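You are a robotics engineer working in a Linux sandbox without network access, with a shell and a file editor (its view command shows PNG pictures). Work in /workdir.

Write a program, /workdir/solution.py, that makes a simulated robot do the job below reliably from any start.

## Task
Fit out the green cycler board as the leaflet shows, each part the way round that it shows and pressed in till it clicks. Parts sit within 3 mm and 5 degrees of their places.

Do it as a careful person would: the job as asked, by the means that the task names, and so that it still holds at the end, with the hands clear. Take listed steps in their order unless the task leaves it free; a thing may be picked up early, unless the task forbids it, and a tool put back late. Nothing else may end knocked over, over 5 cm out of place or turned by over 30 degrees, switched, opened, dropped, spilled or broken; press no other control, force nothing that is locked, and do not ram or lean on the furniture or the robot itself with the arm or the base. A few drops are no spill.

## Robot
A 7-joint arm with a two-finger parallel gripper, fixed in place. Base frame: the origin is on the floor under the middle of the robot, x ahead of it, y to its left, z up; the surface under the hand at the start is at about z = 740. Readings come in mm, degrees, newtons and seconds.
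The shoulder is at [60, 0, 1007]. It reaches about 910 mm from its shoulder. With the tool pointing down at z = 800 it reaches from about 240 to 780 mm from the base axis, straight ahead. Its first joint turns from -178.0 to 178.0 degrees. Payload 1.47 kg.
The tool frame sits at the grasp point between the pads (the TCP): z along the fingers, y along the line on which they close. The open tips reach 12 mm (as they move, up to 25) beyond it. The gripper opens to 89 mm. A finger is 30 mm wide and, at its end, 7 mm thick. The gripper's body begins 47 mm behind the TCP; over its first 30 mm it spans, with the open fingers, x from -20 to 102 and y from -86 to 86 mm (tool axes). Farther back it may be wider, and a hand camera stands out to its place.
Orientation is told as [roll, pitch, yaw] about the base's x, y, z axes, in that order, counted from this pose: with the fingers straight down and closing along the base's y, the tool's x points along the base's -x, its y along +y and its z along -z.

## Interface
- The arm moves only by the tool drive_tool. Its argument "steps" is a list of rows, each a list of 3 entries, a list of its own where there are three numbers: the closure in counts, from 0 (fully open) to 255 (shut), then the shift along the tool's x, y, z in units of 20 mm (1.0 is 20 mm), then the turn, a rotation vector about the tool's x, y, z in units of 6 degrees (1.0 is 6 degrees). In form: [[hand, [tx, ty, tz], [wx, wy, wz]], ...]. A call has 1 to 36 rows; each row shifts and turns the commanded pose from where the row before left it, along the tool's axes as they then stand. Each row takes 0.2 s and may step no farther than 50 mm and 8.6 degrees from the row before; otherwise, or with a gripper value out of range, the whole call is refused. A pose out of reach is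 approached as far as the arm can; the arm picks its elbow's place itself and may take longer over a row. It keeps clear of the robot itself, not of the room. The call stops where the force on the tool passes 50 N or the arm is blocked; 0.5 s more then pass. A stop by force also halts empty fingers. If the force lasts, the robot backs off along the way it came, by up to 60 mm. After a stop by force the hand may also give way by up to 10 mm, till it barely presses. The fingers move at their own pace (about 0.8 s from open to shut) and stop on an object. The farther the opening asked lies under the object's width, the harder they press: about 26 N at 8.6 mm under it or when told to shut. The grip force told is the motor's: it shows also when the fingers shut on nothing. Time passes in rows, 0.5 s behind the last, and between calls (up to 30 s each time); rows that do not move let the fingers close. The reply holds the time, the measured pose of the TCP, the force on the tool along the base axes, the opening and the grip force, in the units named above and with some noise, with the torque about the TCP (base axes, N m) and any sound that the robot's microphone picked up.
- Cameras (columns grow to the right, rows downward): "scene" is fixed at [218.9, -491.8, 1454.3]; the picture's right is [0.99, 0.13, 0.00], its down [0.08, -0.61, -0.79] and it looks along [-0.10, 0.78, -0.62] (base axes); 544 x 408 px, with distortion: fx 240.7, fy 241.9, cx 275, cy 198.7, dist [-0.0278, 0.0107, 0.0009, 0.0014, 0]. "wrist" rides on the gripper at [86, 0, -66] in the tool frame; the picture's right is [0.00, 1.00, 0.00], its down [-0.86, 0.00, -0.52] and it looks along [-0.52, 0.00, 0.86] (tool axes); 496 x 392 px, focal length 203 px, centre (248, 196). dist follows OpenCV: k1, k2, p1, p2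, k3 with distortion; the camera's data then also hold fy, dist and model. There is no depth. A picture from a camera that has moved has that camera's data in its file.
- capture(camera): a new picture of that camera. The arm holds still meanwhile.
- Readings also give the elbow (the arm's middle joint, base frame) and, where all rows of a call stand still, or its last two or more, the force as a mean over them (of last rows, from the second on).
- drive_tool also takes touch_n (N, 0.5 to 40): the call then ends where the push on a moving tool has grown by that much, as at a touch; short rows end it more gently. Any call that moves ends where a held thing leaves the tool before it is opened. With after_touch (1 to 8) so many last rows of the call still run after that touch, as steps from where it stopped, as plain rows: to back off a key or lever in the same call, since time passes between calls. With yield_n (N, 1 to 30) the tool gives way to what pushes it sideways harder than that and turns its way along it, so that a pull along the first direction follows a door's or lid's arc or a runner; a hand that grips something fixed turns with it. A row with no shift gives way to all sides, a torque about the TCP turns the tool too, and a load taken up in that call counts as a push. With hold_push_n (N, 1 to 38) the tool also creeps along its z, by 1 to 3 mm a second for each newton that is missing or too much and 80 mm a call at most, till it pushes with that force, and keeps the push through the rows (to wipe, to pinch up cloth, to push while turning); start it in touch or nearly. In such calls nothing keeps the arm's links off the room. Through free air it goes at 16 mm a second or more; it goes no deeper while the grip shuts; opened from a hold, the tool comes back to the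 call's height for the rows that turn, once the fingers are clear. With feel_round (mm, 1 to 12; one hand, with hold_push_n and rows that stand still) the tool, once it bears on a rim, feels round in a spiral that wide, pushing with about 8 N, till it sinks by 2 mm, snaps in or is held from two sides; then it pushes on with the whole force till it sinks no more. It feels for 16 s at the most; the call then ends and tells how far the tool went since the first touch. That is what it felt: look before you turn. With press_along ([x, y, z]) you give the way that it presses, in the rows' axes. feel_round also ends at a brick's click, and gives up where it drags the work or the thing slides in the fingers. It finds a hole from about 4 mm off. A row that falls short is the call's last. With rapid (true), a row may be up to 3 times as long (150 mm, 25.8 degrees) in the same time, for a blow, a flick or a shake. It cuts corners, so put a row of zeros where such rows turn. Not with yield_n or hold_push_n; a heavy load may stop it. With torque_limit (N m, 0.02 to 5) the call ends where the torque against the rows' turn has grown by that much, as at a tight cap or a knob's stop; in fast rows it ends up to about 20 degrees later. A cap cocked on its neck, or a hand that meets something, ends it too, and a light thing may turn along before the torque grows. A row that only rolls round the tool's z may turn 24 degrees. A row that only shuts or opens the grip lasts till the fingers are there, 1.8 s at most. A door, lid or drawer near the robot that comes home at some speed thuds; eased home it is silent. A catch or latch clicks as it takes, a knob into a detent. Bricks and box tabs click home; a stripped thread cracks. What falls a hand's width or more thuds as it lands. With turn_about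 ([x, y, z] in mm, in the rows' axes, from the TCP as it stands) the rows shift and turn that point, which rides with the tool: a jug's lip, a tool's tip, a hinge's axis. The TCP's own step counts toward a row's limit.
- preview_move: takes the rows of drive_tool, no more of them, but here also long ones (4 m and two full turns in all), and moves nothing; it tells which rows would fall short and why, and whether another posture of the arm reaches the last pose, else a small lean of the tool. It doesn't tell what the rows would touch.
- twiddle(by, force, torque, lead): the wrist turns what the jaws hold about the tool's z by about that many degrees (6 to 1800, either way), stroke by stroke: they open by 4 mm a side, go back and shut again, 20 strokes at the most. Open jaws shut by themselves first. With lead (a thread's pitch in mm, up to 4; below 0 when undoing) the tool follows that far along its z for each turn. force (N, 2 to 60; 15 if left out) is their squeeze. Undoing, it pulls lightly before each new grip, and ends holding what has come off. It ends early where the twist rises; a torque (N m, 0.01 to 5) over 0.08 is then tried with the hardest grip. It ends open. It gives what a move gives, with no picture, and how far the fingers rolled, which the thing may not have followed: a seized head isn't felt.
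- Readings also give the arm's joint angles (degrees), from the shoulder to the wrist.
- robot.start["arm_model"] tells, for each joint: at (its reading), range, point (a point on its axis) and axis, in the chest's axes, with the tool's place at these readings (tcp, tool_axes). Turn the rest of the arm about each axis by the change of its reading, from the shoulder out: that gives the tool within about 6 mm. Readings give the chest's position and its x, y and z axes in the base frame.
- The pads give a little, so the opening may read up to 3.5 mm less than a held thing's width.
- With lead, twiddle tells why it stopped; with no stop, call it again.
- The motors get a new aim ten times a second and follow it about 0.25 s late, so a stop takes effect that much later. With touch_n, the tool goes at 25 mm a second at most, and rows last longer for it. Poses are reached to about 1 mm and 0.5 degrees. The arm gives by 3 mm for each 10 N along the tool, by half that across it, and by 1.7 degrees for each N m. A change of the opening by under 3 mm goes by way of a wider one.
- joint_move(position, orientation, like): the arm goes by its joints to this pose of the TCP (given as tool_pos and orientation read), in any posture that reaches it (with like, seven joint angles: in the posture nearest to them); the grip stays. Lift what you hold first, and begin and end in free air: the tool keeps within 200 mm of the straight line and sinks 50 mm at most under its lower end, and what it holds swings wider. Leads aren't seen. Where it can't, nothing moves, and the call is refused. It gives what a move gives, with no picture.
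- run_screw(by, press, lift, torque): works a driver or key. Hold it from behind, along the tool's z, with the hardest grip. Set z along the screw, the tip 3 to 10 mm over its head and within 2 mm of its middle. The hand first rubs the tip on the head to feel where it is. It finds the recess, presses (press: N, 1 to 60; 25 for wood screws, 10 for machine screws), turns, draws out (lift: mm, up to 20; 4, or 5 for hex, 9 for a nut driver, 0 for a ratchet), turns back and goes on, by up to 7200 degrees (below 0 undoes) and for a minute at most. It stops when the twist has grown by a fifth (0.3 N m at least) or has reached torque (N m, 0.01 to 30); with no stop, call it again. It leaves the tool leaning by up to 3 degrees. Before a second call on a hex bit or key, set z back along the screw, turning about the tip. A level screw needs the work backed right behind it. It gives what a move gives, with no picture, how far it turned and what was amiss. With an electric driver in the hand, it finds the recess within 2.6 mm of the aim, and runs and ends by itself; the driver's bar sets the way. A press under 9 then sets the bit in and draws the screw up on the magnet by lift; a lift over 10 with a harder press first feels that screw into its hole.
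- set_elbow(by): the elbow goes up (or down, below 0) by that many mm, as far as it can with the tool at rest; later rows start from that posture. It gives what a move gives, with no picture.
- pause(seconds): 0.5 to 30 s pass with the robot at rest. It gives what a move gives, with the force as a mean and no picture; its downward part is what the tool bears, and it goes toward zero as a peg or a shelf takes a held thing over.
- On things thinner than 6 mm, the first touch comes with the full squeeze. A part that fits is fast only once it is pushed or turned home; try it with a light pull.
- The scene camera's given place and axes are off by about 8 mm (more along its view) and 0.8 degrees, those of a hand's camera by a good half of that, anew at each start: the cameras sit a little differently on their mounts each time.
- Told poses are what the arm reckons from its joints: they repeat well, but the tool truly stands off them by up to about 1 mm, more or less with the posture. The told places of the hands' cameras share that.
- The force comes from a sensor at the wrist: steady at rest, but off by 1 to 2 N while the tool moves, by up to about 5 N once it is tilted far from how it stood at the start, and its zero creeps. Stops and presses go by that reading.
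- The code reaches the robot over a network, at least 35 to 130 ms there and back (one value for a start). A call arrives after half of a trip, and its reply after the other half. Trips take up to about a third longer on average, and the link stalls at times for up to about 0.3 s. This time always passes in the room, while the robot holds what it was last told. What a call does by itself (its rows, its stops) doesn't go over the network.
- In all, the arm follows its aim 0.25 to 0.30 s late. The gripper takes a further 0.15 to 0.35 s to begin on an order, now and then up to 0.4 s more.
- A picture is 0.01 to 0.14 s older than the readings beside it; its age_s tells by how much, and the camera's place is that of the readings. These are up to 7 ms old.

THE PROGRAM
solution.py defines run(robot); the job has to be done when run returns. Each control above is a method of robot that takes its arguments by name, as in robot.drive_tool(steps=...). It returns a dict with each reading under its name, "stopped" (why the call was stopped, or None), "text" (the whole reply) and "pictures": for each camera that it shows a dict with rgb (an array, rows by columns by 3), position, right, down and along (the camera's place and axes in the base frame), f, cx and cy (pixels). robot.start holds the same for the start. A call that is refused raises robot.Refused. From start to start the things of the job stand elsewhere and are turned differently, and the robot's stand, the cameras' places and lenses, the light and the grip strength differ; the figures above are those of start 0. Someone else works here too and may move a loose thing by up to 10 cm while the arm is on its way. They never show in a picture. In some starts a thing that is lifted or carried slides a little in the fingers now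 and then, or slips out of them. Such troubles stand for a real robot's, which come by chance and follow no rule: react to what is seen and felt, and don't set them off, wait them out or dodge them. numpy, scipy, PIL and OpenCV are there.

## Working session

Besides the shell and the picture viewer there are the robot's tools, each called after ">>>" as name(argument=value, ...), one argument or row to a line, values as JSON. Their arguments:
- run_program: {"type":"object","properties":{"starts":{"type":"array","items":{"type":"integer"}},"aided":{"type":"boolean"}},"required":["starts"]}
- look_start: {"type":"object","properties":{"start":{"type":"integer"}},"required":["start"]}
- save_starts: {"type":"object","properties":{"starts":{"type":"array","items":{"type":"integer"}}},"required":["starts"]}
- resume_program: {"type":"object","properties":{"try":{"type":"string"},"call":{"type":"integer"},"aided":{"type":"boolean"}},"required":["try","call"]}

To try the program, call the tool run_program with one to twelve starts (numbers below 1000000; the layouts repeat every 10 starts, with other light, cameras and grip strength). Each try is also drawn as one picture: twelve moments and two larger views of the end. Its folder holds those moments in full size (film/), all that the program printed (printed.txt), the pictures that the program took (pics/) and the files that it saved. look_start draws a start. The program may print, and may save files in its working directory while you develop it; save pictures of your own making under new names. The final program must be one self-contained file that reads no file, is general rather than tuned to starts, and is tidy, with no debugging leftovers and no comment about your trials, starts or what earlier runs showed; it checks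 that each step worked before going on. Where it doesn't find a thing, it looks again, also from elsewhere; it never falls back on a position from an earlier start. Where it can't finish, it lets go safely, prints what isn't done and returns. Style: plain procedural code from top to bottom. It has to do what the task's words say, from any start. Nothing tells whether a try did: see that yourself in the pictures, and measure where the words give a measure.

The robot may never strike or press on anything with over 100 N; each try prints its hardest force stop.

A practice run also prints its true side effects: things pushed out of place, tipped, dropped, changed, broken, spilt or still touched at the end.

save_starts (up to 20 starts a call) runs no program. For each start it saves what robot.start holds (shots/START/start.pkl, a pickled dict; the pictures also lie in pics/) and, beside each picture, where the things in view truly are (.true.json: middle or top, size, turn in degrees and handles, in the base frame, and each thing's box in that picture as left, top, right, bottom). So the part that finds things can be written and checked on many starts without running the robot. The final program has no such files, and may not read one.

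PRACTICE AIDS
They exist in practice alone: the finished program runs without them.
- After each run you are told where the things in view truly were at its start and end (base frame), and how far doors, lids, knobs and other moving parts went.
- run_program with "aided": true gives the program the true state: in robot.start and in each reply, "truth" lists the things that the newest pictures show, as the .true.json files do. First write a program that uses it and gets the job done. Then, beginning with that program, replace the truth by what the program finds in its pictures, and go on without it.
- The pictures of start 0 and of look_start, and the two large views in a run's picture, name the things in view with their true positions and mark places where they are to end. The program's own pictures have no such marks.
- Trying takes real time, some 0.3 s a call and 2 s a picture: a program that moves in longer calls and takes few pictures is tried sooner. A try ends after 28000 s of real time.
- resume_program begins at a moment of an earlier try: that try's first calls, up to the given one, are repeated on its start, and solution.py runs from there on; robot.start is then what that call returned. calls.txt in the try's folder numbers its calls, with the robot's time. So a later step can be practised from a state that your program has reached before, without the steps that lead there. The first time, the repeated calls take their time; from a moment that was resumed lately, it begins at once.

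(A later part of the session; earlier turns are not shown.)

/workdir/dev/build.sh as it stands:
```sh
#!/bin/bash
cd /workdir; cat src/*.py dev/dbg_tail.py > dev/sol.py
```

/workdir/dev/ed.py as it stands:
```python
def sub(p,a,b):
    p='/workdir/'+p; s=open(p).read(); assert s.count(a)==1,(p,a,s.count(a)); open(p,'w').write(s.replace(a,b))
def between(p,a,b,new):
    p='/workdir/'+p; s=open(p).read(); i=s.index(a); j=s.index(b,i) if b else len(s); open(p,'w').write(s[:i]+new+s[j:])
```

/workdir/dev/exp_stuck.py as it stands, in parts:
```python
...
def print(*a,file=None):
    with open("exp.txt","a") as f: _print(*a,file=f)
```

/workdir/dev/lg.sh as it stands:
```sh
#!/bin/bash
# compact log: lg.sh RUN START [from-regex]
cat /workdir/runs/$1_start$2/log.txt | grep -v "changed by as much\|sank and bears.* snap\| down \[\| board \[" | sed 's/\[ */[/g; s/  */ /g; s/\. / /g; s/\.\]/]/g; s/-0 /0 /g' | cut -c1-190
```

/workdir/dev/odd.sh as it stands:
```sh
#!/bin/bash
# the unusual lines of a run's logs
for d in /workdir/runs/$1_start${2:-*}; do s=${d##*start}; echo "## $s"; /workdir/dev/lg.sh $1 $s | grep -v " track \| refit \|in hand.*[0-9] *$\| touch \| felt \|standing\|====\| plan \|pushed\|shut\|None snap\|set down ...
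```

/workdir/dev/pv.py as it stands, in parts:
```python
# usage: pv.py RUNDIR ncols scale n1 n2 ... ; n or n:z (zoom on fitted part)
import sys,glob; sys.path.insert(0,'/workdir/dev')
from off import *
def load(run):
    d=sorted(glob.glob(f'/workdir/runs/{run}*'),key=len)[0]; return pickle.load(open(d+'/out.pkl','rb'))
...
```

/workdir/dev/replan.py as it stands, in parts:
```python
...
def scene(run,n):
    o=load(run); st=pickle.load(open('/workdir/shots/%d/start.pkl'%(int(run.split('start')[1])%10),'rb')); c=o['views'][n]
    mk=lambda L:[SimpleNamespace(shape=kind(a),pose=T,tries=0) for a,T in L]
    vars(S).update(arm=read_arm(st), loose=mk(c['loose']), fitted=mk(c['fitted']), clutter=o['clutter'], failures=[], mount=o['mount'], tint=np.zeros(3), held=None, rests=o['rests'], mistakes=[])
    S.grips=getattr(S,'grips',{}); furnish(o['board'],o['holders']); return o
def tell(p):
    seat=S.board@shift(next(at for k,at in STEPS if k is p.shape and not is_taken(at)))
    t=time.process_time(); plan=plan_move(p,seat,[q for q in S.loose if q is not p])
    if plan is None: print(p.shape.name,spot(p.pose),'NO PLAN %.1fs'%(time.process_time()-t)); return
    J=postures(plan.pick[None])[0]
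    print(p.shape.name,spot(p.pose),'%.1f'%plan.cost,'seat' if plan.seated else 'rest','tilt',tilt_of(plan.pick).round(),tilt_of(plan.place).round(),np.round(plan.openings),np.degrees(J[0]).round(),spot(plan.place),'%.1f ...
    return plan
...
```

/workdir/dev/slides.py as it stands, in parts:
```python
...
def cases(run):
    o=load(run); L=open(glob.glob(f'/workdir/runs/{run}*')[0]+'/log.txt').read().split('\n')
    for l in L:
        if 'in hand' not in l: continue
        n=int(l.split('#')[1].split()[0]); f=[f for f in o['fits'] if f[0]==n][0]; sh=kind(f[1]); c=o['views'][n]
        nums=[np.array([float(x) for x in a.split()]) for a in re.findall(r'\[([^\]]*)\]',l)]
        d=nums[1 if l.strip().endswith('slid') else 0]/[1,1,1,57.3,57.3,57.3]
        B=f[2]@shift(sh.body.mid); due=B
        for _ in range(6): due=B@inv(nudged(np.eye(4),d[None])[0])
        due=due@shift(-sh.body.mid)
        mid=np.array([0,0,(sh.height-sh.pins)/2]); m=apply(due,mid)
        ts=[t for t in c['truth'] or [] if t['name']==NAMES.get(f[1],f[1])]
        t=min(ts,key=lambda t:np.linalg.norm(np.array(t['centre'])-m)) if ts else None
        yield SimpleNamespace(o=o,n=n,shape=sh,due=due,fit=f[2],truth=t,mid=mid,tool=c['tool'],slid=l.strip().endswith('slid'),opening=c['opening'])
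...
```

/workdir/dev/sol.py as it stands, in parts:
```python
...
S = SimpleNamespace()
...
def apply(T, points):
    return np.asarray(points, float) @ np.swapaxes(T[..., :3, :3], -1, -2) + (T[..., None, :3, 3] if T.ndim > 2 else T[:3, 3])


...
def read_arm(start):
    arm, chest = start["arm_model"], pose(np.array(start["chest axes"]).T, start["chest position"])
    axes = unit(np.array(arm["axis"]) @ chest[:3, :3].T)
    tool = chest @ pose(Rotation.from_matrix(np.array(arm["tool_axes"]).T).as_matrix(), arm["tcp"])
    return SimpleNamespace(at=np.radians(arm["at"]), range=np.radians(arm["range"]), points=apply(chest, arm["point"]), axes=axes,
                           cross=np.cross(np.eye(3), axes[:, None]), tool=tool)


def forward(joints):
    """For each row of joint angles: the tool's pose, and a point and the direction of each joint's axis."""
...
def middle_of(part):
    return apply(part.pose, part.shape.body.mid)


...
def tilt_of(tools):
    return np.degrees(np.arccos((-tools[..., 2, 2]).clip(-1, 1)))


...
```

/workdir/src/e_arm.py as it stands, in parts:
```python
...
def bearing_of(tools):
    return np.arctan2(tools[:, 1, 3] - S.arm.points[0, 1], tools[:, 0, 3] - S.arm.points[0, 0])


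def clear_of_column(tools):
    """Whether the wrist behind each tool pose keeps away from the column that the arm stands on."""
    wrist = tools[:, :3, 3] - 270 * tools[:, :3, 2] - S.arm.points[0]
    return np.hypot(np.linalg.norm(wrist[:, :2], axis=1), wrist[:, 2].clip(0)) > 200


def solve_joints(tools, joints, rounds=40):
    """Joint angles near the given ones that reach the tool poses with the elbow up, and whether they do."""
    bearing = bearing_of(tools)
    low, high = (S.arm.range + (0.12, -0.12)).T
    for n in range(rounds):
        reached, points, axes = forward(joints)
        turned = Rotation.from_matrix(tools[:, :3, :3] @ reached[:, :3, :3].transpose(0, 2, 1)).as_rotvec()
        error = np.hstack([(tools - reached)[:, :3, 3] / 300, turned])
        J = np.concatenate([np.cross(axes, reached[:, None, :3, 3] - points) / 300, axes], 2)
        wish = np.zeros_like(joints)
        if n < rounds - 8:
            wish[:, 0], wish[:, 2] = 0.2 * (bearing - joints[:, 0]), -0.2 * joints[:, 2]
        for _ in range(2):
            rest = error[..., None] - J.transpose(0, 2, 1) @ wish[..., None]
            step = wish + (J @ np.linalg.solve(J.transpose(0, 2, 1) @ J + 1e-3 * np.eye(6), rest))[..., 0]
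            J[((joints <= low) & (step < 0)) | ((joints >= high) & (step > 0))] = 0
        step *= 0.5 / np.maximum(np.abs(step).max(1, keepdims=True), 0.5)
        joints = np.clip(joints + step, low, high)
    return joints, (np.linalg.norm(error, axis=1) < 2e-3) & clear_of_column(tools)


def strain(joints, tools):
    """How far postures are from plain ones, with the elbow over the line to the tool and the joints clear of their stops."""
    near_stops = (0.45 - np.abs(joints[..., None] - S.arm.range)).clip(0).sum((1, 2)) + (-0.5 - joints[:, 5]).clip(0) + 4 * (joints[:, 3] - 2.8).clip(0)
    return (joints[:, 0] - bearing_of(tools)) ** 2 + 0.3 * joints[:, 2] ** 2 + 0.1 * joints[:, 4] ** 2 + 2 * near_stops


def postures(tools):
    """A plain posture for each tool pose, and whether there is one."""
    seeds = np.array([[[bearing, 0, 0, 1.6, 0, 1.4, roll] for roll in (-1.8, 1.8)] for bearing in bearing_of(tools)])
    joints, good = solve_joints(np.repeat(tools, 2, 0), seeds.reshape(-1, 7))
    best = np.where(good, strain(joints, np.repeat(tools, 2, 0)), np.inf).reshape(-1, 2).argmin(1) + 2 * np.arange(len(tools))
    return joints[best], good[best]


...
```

```bash
cd /workdir; dev/odd.sh 060 "*" 22; for s in 81 85 86 87 89; do grep "====" runs/060_start$s/log.txt | awk '{printf "%s ",$5}'; tail -2 runs/060_start$s/log.txt | tr '\n' ' '; echo; done
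```

```text
## 81
 796 #63 rattle
 876 #68 rattle
 980 #75 pry [327 67 35] t180 y-180
 992 #75 pinch 20 80.4 [-0.5 -2.3 4.3 0.9 -0.4 0.3] [-4.4 -0.7 14.8]
 997 #75 pinch 10 70.8 [-0.1 0.7 0.9 0.2 -0.5 0 ] [-0.8 1.7 14.6]
1002 #75 pinch 4 65.6 [2 2.4 -0.5 -0.1 -0.2 0.1] [0.3 4.7 12.7]
1268 #96 lost red knob [340 -52 17] t2 y41
1286 #99 lost white knob [332 -87 17] t3 y-169
1392 #108 checked 17 17
1393 #108 end; cpu 122 fitted 17
## 85
 132 #20 stock 16 27 [4.4 1.8 -3.6 0.5 0 0.2]
 907 #69 in hand [0 0.1 0 ] c-0.32 e0.08 [-0.7 0.1 4 ] c0.27 e0.40 [-4 0.1 7.4] c0.27 e0.34 1.9 0 slid
1433 #111 checked 17 17
1434 #111 end; cpu 121 fitted 17
## 86
 401 #36 unfold [-2 25 108 167 -93 80 157]
 403 #36 unfold [-4 27 110 167 -93 82 156]
 405 #36 unfold [-7 30 114 168 -92 85 154]
 406 #36 unfold [-13 37 121 168 -90 90 148]
 407 #36 unfold [-13 40 122 168 -90 92 147]
 408 #36 sidestep 0
 411 #36 unfold [-13 39 119 162 -93 90 141]
1258 #97 checked 17 17
1260 #97 end; cpu 117 fitted 17
## 87
 126 #20 stock 16 35 [1 -0.1 -3.2 -0.2 -0.1 -0.2]
 407 #37 sidestep 0
1299 #118 in hand [-0.2 0 -0.3] c-0.77 e0.49 [-1.2 0 4 ] c0.77 e0.32 [-8.5 -0.1 6.2] c2.22 e0.31 2.1 37 far
1385 #125 pressed on [0.4 0.1 0.7 0.1 -0.3 0.1] [-10.8 -3.3 22.7] 15 14
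1501 #135 checked 17 17
1503 #135 end; cpu 132 fitted 17
## 89
 182 #22 in hand [0 -0.1 0 ] c0.53 e0.23 [-1.6 0.1 4 ] c0.63 e0.53 [-5.7 0 12.6] c0.67 e0.50 1.9 0 slid
1249 #100 checked 17 17
1250 #100 end; cpu 114 fitted 17
0 1 2 3 4 5 6 7 8 9 10 11 12 13 14 15 16 1392 #108 checked 17 17 1393 #108 end; cpu 122 fitted 17 
0 1 2 3 4 5 6 7 8 9 10 11 12 13 14 15 16 1433 #111 checked 17 17 1434 #111 end; cpu 121 fitted 17 
0 1 2 3 4 5 6 7 8 9 10 11 12 13 14 15 16 1258 #97 checked 17 17 1260 #97 end; cpu 117 fitted 17 
0 1 2 3 4 5 6 7 8 9 10 11 12 13 14 15 16 1501 #135 checked 17 17 1503 #135 end; cpu 132 fitted 17 
0 1 2 3 4 5 6 7 8 9 10 11 12 13 14 15 16 1249 #100 checked 17 17 1250 #100 end; cpu 114 fitted 17 
```

View /workdir/runs/060_start87/film.png

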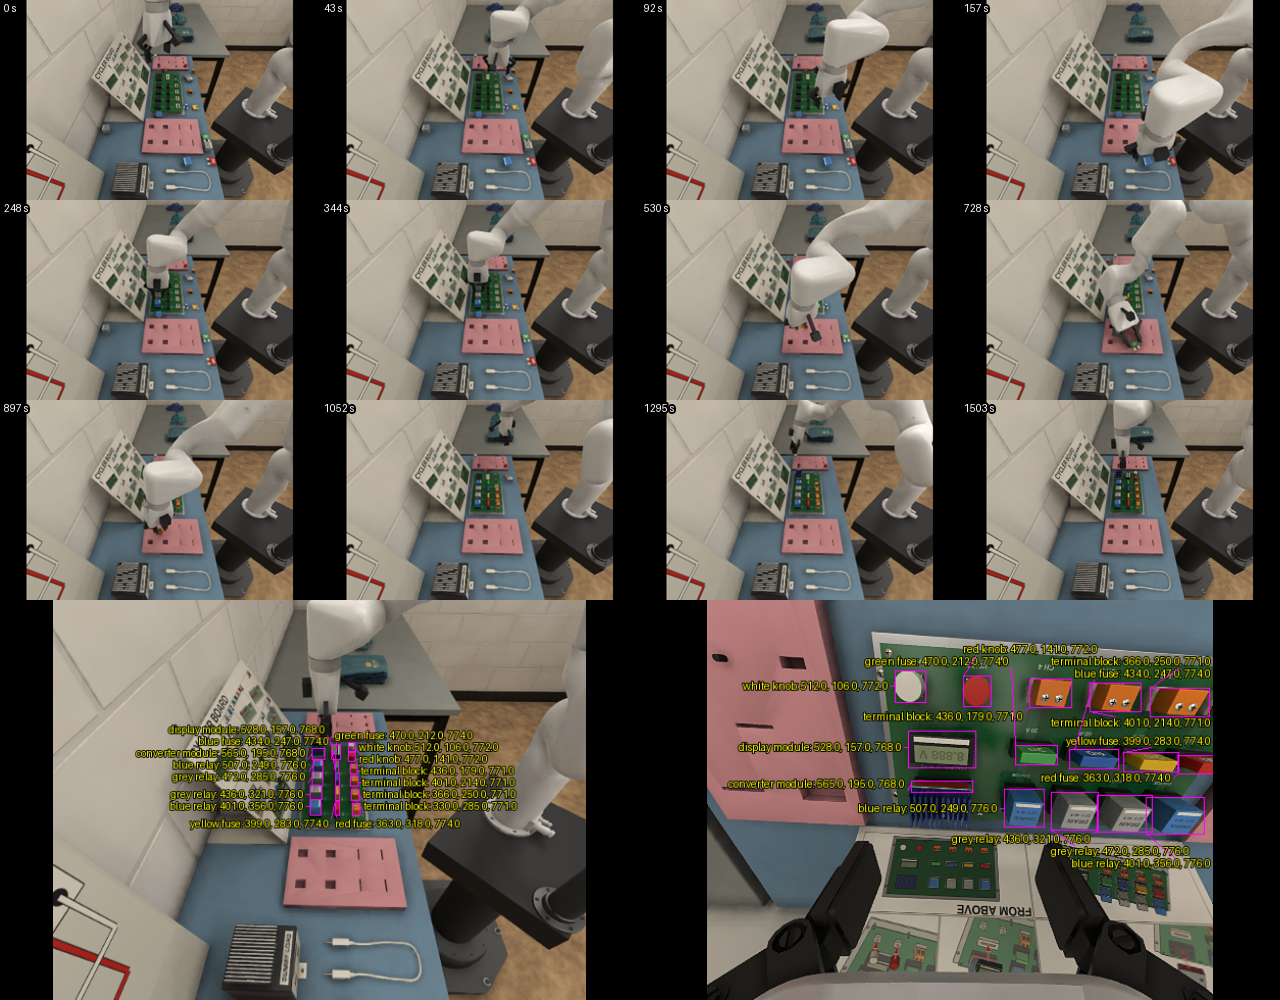

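```bash
cd /workdir; dev/lg.sh 060 86 | sed -n '/step 4 /,/step 5 /p'; dev/lg.sh 060 87 | sed -n '/step 4 /,/step 5 /p'; dev/lg.sh 060 87 | sed -n '/step 14 /,/step 15 /p'; grep -h "way \|refused" runs/060_*/log.txt | cut -c1-150 | head -40
```

```text
 373 #35 ==== step 4 red fuse
 373 #35 plan red fuse 9.4 seat [-356 -151 4] t89 y159 tilt 59.0 30.0 [39 39] carry 2.0 press 5.4
 380 #35 refused 1 [52 0 12 139 -38 52 59] [90 -23 17 170 -74 54 142]
 382 #35 refused 1 [69 -11 16 154 -56 53 100] [90 -23 17 170 -74 54 142]
 383 #35 refused 1 [77 -17 19 162 -64 53 121] [90 -23 17 170 -74 54 142]
 384 #35 refused 1 [81 -20 20 166 -69 53 131] [90 -23 17 170 -74 54 142]
 389 #36 track [-0.7 -0.1 -0.1 0.2] c0.75 e0.58
 389 #36 refit red fuse 4 [-356 -151 4] t90 y159 c0.83 e0.58 lead 0.57
 401 #36 unfold [-2 25 108 167 -93 80 157]
 403 #36 unfold [-4 27 110 167 -93 82 156]
 405 #36 unfold [-7 30 114 168 -92 85 154]
 406 #36 unfold [-13 37 121 168 -90 90 148]
 407 #36 unfold [-13 40 122 168 -90 92 147]
 408 #36 sidestep 0
 411 #36 unfold [-13 39 119 162 -93 90 141]
 414 #36 no way [-250 -40 240] t179 y68 [-349 -169 70] t165 y-133
 420 #36 way 0 0 high [1 0 -1 0 -1 0 0]
 422 #37 refit red fuse 1 [-363 -168 -3] t62 y159 c0.98 e0.81 lead 0.02
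 431 #38 refit red fuse 2 [-356 -152 5] t91 y-22 c0.63 e0.68 lead 0.30
 431 #38 plan red fuse 11.5 rest [-356 -152 5] t91 y-22 tilt 1.0 0.0 [39 39] carry 0.8 press 1.8
 442 #39 track [0 0.4 0.1 0.2] c0.63 e0.67
 459 #40 in hand [0 0.3 0 ] c0.60 e0.39 [-4.3 0.2 3.9] c0.63 e0.65 [-4.6 0.2 4.2] c0.63 e0.66 0.6 0 
 468 #41 track [-0.1 0.2 -0.3 0.5] c0.87 e0.66
 468 #41 plan red fuse 7.9 seat [-266 58 21] t90 y-60 tilt 60.0 30.0 [39 39] carry 2.0 press 5.4
 480 #42 track [-0.4 0.3 -0.1 0.2] c0.83 e0.54
 500 #43 in hand [-0.2 -0.4 -0.1] c1.38 e0.41 [-5.1 -0.4 4 ] c1.48 e0.63 [-2 -0.5 0.5] c1.41 e0.79 0.8 0 
 508 #43 touch [-0.1 0.6 4.5 -0.4 -0.1 0.2] [0.9 0.5 -1.6] 0
 510 #43 felt [0.1 -0.2 -0.7 1 0.2 0.3] [0 0 0.1] 1
 515 #44 standing [0.1 0 -0.1 0 ] c0.40 e0.73
 515 #44 ==== step 5 yellow fuse
 390 #37 ==== step 4 red fuse
 390 #37 plan red fuse 8.6 seat [-381 -164 4] t91 y-178 tilt 61.0 30.0 [39 39] carry 2.0 press 5.4
 394 #37 refused 1 [36 44 -5 74 -3 92 168] [103 -4 13 161 -97 55 154]
 396 #37 refused 1 [68 20 5 117 -50 74 161] [103 -4 13 161 -97 55 154]
 398 #37 refused 1 [80 8 16 139 -74 65 157] [103 -4 13 161 -97 55 154]
 399 #37 refused 1 [84 2 22 150 -85 60 155] [103 -4 13 161 -97 55 154]
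 400 #37 refused 1 [87 -2 25 156 -91 57 155] [103 -4 13 161 -97 55 154]
 402 #37 plan red fuse 11.1 seat [-381 -164 4] t91 y-178 tilt 61.0 30.0 [39 39] carry 2.0 press 5.4
 402 #37 refused 1 [87 -2 26 157 -92 56 154] [103 -4 13 161 -97 55 154]
 404 #37 plan red fuse 11.4 rest [-381 -164 4] t91 y-178 tilt 1.0 0.0 [39 39] carry 0.8 press 1.8
 407 #37 sidestep 0
 420 #38 track [0 -0.2 -0.3 0.3] c0.89 e0.77
 420 #38 refit red fuse 5 [-381 -164 4] t90 y2 c0.71 e0.69 lead 0.21
 440 #39 in hand [0.1 0.2 0 ] c0.75 e0.54 [-4.2 0 3.9] c0.77 e0.66 [-4.4 0.1 4.2] c0.75 e0.65 0.3 0 
 449 #40 track [-0.1 0.1 -0.3 0.4] c0.92 e0.81
 449 #40 plan red fuse 7.8 seat [-267 33 21] t90 y120 tilt 60.0 30.0 [39 39] carry 2.0 press 5.4
 460 #41 track [-0.4 0.3 -0.1 0.2] c0.77 e0.59
 487 #42 in hand [-0.1 -0.4 -0.2] c1.44 e0.66 [-4.7 -0.3 4 ] c1.47 e0.64 [-1.5 -0.4 0.7] c1.47 e0.84 0.4 0 
 495 #42 touch [-0.5 0.5 5.8 0.1 0 0.1] [0.5 0.9 -2.1] 0
 498 #42 felt [-0.4 -0.2 -0.4 1.6 -0.2 -0.1] [0.2 -0.4 0.9] 1
 503 #43 standing [-0.1 0 0 180 ] c0.44 e0.81
 503 #43 ==== step 5 yellow fuse
1268 #116 ==== step 14 display
1268 #116 plan display 2.3 seat [304 181 7] t2 y19 tilt 18.0 20.0 [66 66] carry 0.6 press 1.1
1275 #117 track [0.3 0.2 -0.6 0.6] c1.14 e0.67
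1275 #117 refit display 5 [304 181 7] t2 y20 c1.20 e0.69 lead 0.50
1299 #118 in hand [-0.2 0 -0.3] c-0.77 e0.49 [-1.2 0 4 ] c0.77 e0.32 [-8.5 -0.1 6.2] c2.22 e0.31 2.1 37 far
1307 #119 in hand [-0.4 -0.1 -0.3] c1.20 e0.16 [-4.4 0 4 ] c1.13 e0.16 [0.1 -0.1 -0.7] c1.24 e0.19 0.1 1 
1316 #120 track [-0.2 -0.1 0.1 0.9] c-0.46 e0.14
1321 #121 refit display 1 [235 -18 24] t28 y-32 c1.42 e0.60 lead 0.32
1327 #122 refit display 2 [237 -13 24] t32 y149 c1.29 e0.56 lead 0.36
1327 #122 plan display 1.8 seat [237 -13 24] t32 y149 tilt 32.0 0.0 [66 66] carry 0.7 press 1.3
1336 #123 track [0.3 -0.2 0 1 ] c1.05 e0.56
1358 #124 in hand [-0.1 0 0 ] c1.99 e0.54 [-4 0 4] c1.98 e0.47 [-0.9 -0.3 1.3] c1.89 e0.61 0.0 1 
1362 #124 touch [0.5 1.4 4.6 0.3 0.1 -0.1] [2.2 2.3 -1.3] 0
1365 #124 felt [0.5 1.7 0.6 -0.2 -0.3 -0.2] [0.4 1.1 0.5] 1
1370 #125 standing [-0.2 0.1 2.6 -0.3] c0.99 e0.58
1385 #125 pressed on [0.4 0.1 0.7 0.1 -0.3 0.1] [-10.8 -3.3 22.7] 15 14
1392 #126 standing [0.1 -0.2 -0.6 0 ] c1.24 e0.54
1392 #126 ==== step 15 red knob
 410 #36 refused 2 [ 125.  -37.  -76.  148.  109.  -28. -141.] [  82.  -16.  -41.  152.   43.  -25. -155.]
 412 #36 refused 3 [  96.  -22.  -52.  150.   76.  -22. -145.] [  77.  -13.  -37.  153.   43.  -22. -153.]
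 380 #35 refused 1 [ 52.   0.  12. 139. -38.  52.  59.] [ 90. -23.  17. 170. -74.  54. 142.]
 382 #35 refused 1 [ 69. -11.  16. 154. -56.  53. 100.] [ 90. -23.  17. 170. -74.  54. 142.]
 383 #35 refused 1 [ 77. -17.  19. 162. -64.  53. 121.] [ 90. -23.  17. 170. -74.  54. 142.]
 384 #35 refused 1 [ 81. -20.  20. 166. -69.  53. 131.] [ 90. -23.  17. 170. -74.  54. 142.]
 414 #36 no way [-250.  -40.  240.] t179 y68 [-349. -169.   70.] t165 y-133
 420 #36 way 0 0 high [ 1.  0. -1. -0. -1. -0.  0.]
 522 #44 way 0 145  [-22.   0.  22.  -0.   0.   0.  -0.]
 955 #73 way 116 149  [-6.  1.  6. -1. -0.  1.  0.]
 261 #26 way 0 205  [-2.  0.  2. -0. -1.  1.  0.]
 394 #37 refused 1 [ 36.  44.  -5.  74.  -3.  92. 168.] [103.  -4.  13. 161. -97.  55. 154.]
 396 #37 refused 1 [ 68.  20.   5. 117. -50.  74. 161.] [103.  -4.  13. 161. -97.  55. 154.]
 398 #37 refused 1 [ 80.   8.  16. 139. -74.  65. 157.] [103.  -4.  13. 161. -97.  55. 154.]
 399 #37 refused 1 [ 84.   2.  22. 150. -85.  60. 155.] [103.  -4.  13. 161. -97.  55. 154.]
 400 #37 refused 1 [ 87.  -2.  25. 156. -91.  57. 155.] [103.  -4.  13. 161. -97.  55. 154.]
 402 #37 refused 1 [ 87.  -2.  26. 157. -92.  56. 154.] [103.  -4.  13. 161. -97.  55. 154.]
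 865 #69 refused 1 [-20.  65.   0.  25.  20. 112.  46.] [ 23.  37.  10.  94. -62.  85. 134.]
 865 #69 refused 2 [-20.  65.   0.  25.  20. 112.  46.] [  1.  51.   5.  60. -21.  98.  90.]
```

```bash
cd /workdir; cat > /tmp/m2.py <<'EOF'
import sys,glob,re; sys.path.insert(0,'/workdir/dev')
from pv import *
st=pickle.load(open('shots/9/start.pkl','rb')); S.arm=read_arm(st)
def meas(j):
    T,P,A=forward(np.radians([j])); c=S.arm.points[0]
    d=lambda p:(round(float(np.hypot(np.linalg.norm((p-c)[:2]),max(p[2]-c[2],0)))),round(float(p[2])))
    return 'tcp',d(T[0,:3,3]),'270',d(apply(T[0],(0,0,-270))),'wrist',d(P[0,5]),'cam',d(apply(T[0],(100,0,-90))),'tilt',round(float(tilt_of(T[0])))
seen=set()
for f in sorted(glob.glob('runs/03[56]_*/log.txt')+glob.glob('runs/048*/log.txt')+glob.glob('runs/057*/log.txt')+glob.glob('runs/060*/log.txt')):
    last={}
    for l in open(f):
        if 'refused' in l:
            a,b=[[float(x) for x in s.split()] for s in re.findall(r'\[([^\]]*)\]',l)]
            if np.abs(np.subtract(a,b)).max()<45: last[tuple(b)]=a
    for b,a in list(last.items())[:3]: print(f[5:16],np.int_(b),*meas(b),'| from',meas(a)[3],meas(a)[5])
print(*meas([59.9, 55.3, -19.4, 164.4, -56.9, -95.2, -23.4])); print(*meas([-13,40,122,168,-90,92,147]));print(*meas([-2,25,108,167,-93,80,157]))
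EOF
OMP_NUM_THREADS=1 python /tmp/m2.py | head -40
```

```text
035_start55 [ 41 -24  50 173  29  -2  10] tcp (352, 844) 270 (236, 1076) wrist (175, 1017) cam (389, 973) tilt 31 | from (252, 1083) (191, 1026)
035_start57 [103 -12  13 162 -92  52 146] tcp (372, 871) 270 (258, 1002) wrist (232, 1045) cam (350, 1002) tilt 61 | from (283, 1025) (242, 1056)
035_start57 [ 98 -12  15 160 -80  51 132] tcp (361, 866) 270 (279, 1018) wrist (242, 1053) cam (362, 998) tilt 56 | from (300, 1035) (253, 1062)
035_start57 [ 98 -13  16 161 -84  50 136] tcp (365, 869) 270 (270, 1015) wrist (237, 1053) cam (358, 1002) tilt 57 | from (283, 1025) (242, 1056)
036_start67 [103 -12  13 162 -92  52 145] tcp (372, 871) 270 (258, 1002) wrist (232, 1045) cam (351, 1002) tilt 61 | from (284, 1026) (242, 1056)
036_start67 [ 98 -12  15 160 -79  50 131] tcp (360, 862) 270 (280, 1020) wrist (242, 1053) cam (363, 995) tilt 54 | from (300, 1037) (253, 1062)
036_start67 [103  -5  13 161 -96  54 153] tcp (370, 842) 270 (258, 974) wrist (237, 1021) cam (349, 973) tilt 61 | from (284, 1026) (242, 1056)
036_start69 [ 34 -12   3 157  39   7 135] tcp (426, 880) 270 (315, 1115) wrist (258, 1068) cam (298, 909) tilt 30 | from (293, 1083) (237, 1022)
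048_start70 [ 60   4   7 136 136 -17  62] tcp (422, 852) 270 (302, 1086) wrist (360, 1083) cam (293, 880) tilt 30 | from (435, 1094) (431, 1098)
048_start77 [103 -12  13 162 -92  52 146] tcp (372, 871) 270 (258, 1002) wrist (232, 1045) cam (350, 1002) tilt 61 | from (283, 1026) (242, 1057)
048_start77 [ 99 -12  14 160 -80  51 132] tcp (361, 865) 270 (279, 1018) wrist (243, 1054) cam (362, 998) tilt 55 | from (300, 1038) (253, 1062)
048_start77 [103  -5  13 161 -97  54 153] tcp (373, 843) 270 (257, 973) wrist (237, 1021) cam (351, 974) tilt 61 | from (283, 1026) (242, 1057)
057_start76 [ 91 -20  18 168 -73  57 142] tcp (311, 871) 270 (246, 1007) wrist (201, 1047) cam (296, 1002) tilt 60 | from (270, 1021) (222, 1056)
060_start81 [  77  -13  -37  153   43  -22 -153] tcp (497, 978) 270 (310, 1140) wrist (278, 1079) cam (411, 1000) tilt 53 | from (298, 1133) (293, 1107)
060_start86 [ 90 -23  17 170 -74  54 142] tcp (308, 870) 270 (235, 1011) wrist (191, 1049) cam (291, 1002) tilt 58 | from (259, 1022) (212, 1055)
060_start87 [103  -4  13 161 -97  55 154] tcp (371, 840) 270 (257, 968) wrist (237, 1017) cam (349, 971) tilt 62 | from (283, 976) (258, 1023)
060_start89 [  1  51   5  60 -21  98  90] tcp (567, 858) 270 (690, 1084) wrist (615, 1101) cam (634, 961) tilt 33 | from (724, 1154) (649, 1161)
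tcp (313, 770) 270 (160, 900) wrist (127, 828) cam (287, 901) tilt 61
tcp (314, 873) 270 (239, 1014) wrist (201, 1055) cam (295, 1006) tilt 59
tcp (311, 824) 270 (237, 966) wrist (206, 1013) cam (294, 956) tilt 58
```

```bash
cd /workdir; cat > /tmp/e3.py <<'EOF'
import sys; sys.path.insert(0,'dev')
from ed import *
between('src/e_arm.py','def clear_of_column(','def solve_joints(','''def from_column(tools):
    """How far the wrist behind each tool pose is from the column that the arm stands on."""
    wrist = tools[:, :3, 3] - 270 * tools[:, :3, 2] - S.arm.points[0]
    return np.hypot(np.linalg.norm(wrist[:, :2], axis=1), wrist[:, 2].clip(0))


''')
sub('src/e_arm.py','& clear_of_column(tools)','& (from_column(tools) > 200)')
between('src/e_arm.py','def strain(','def postures(','''def strain(joints, tools):
    """How far postures are from plain ones: the elbow over the line to the tool, the joints clear of their stops, the wrist clear of the column."""
    near_stops = (0.45 - np.abs(joints[..., None] - S.arm.range)).clip(0).sum((1, 2)) + (-0.5 - joints[:, 5]).clip(0) + 4 * (joints[:, 3] - 2.8).clip(0)
    twisted = (joints[:, 0] - bearing_of(tools)) ** 2 + 0.3 * joints[:, 2] ** 2 + 0.1 * joints[:, 4] ** 2
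    return twisted + 2 * near_stops + (290 - from_column(tools)).clip(0) / 8


''')
EOF
python /tmp/e3.py; dev/build.sh; export OMP_NUM_THREADS=1; cat > /tmp/rp.py <<'EOF'
import sys; sys.path.insert(0,'/workdir/dev')
from replan import *
for r in sys.argv[1:]:
    scene(r,21)
    for p in S.loose:
        if np.linalg.norm(middle_of(p)[:2]-(60,0))<420:
            print(r[-1],end=' '); pl=tell(p); print('    col %.0f'%from_column(pl.pick[None])[0]) if pl and from_column(pl.pick[None])[0]<285 else 0
EOF
(python /tmp/rp.py 048_start70 048_start71 048_start72 057_start73 057_start74 > /tmp/r1.txt &) ; python /tmp/rp.py 048_start75 060_start86 060_start87 057_start78 060_start89 > /tmp/r2.txt; sleep 8; cat /tmp/r1.txt /tmp/r2.txt | sed 's/\[ */[/g; s/  */ /g; s/\. / /g; s/\.\]/]/g' | grep -B1 "col \|NO PLAN" | grep -v "^--" | cut -c1-140; echo; cat /tmp/r1.txt /tmp/r2.txt | sed 's/\[ */[/g; s/  */ /g; s/\. / /g; s/\.\]/]/g' | grep "^[67] red fuse"
```

```text
6 red fuse [-356 -151 4] t89 y159 11.5 rest tilt 2.0 0.0 [39 39] [72 -2 -0 160 5 22 -137] [-276 52 43] t180 y0 2.6s
7 red fuse [-381 -164 4] t91 y-178 12.1 rest tilt 1.0 0.0 [39 39] [89 7 0 148 -3 24 -135] [-276 -8 45] t180 y-180 0.7s
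```

```bash
cd /workdir; ls; cat dev/dbg.sh dev/final.sh; wc -l src/*
```

```text
dev
pics
runs
shots
solution.py
src
start0
#!/bin/bash
cd /workdir; dev/build.sh; cp dev/sol.py solution.py; python -c "import ast;ast.parse(open('solution.py').read())"; python -m pyflakes solution.py 2>/dev/null
#!/bin/bash
cd /workdir; cat src/*.py | grep -v '#DEV$' > solution.py; python -c "import solution"; wc -l solution.py
   166 src/a_shapes.py
   123 src/b_edges.py
    29 src/c_hand.py
   107 src/d_board.py
    89 src/d_parts.py
   153 src/e_arm.py
   124 src/f_colours.py
   285 src/g_find.py
   218 src/h_room.py
   210 src/i_look.py
   217 src/j_grips.py
   449 src/k_job.py
  2170 total
```

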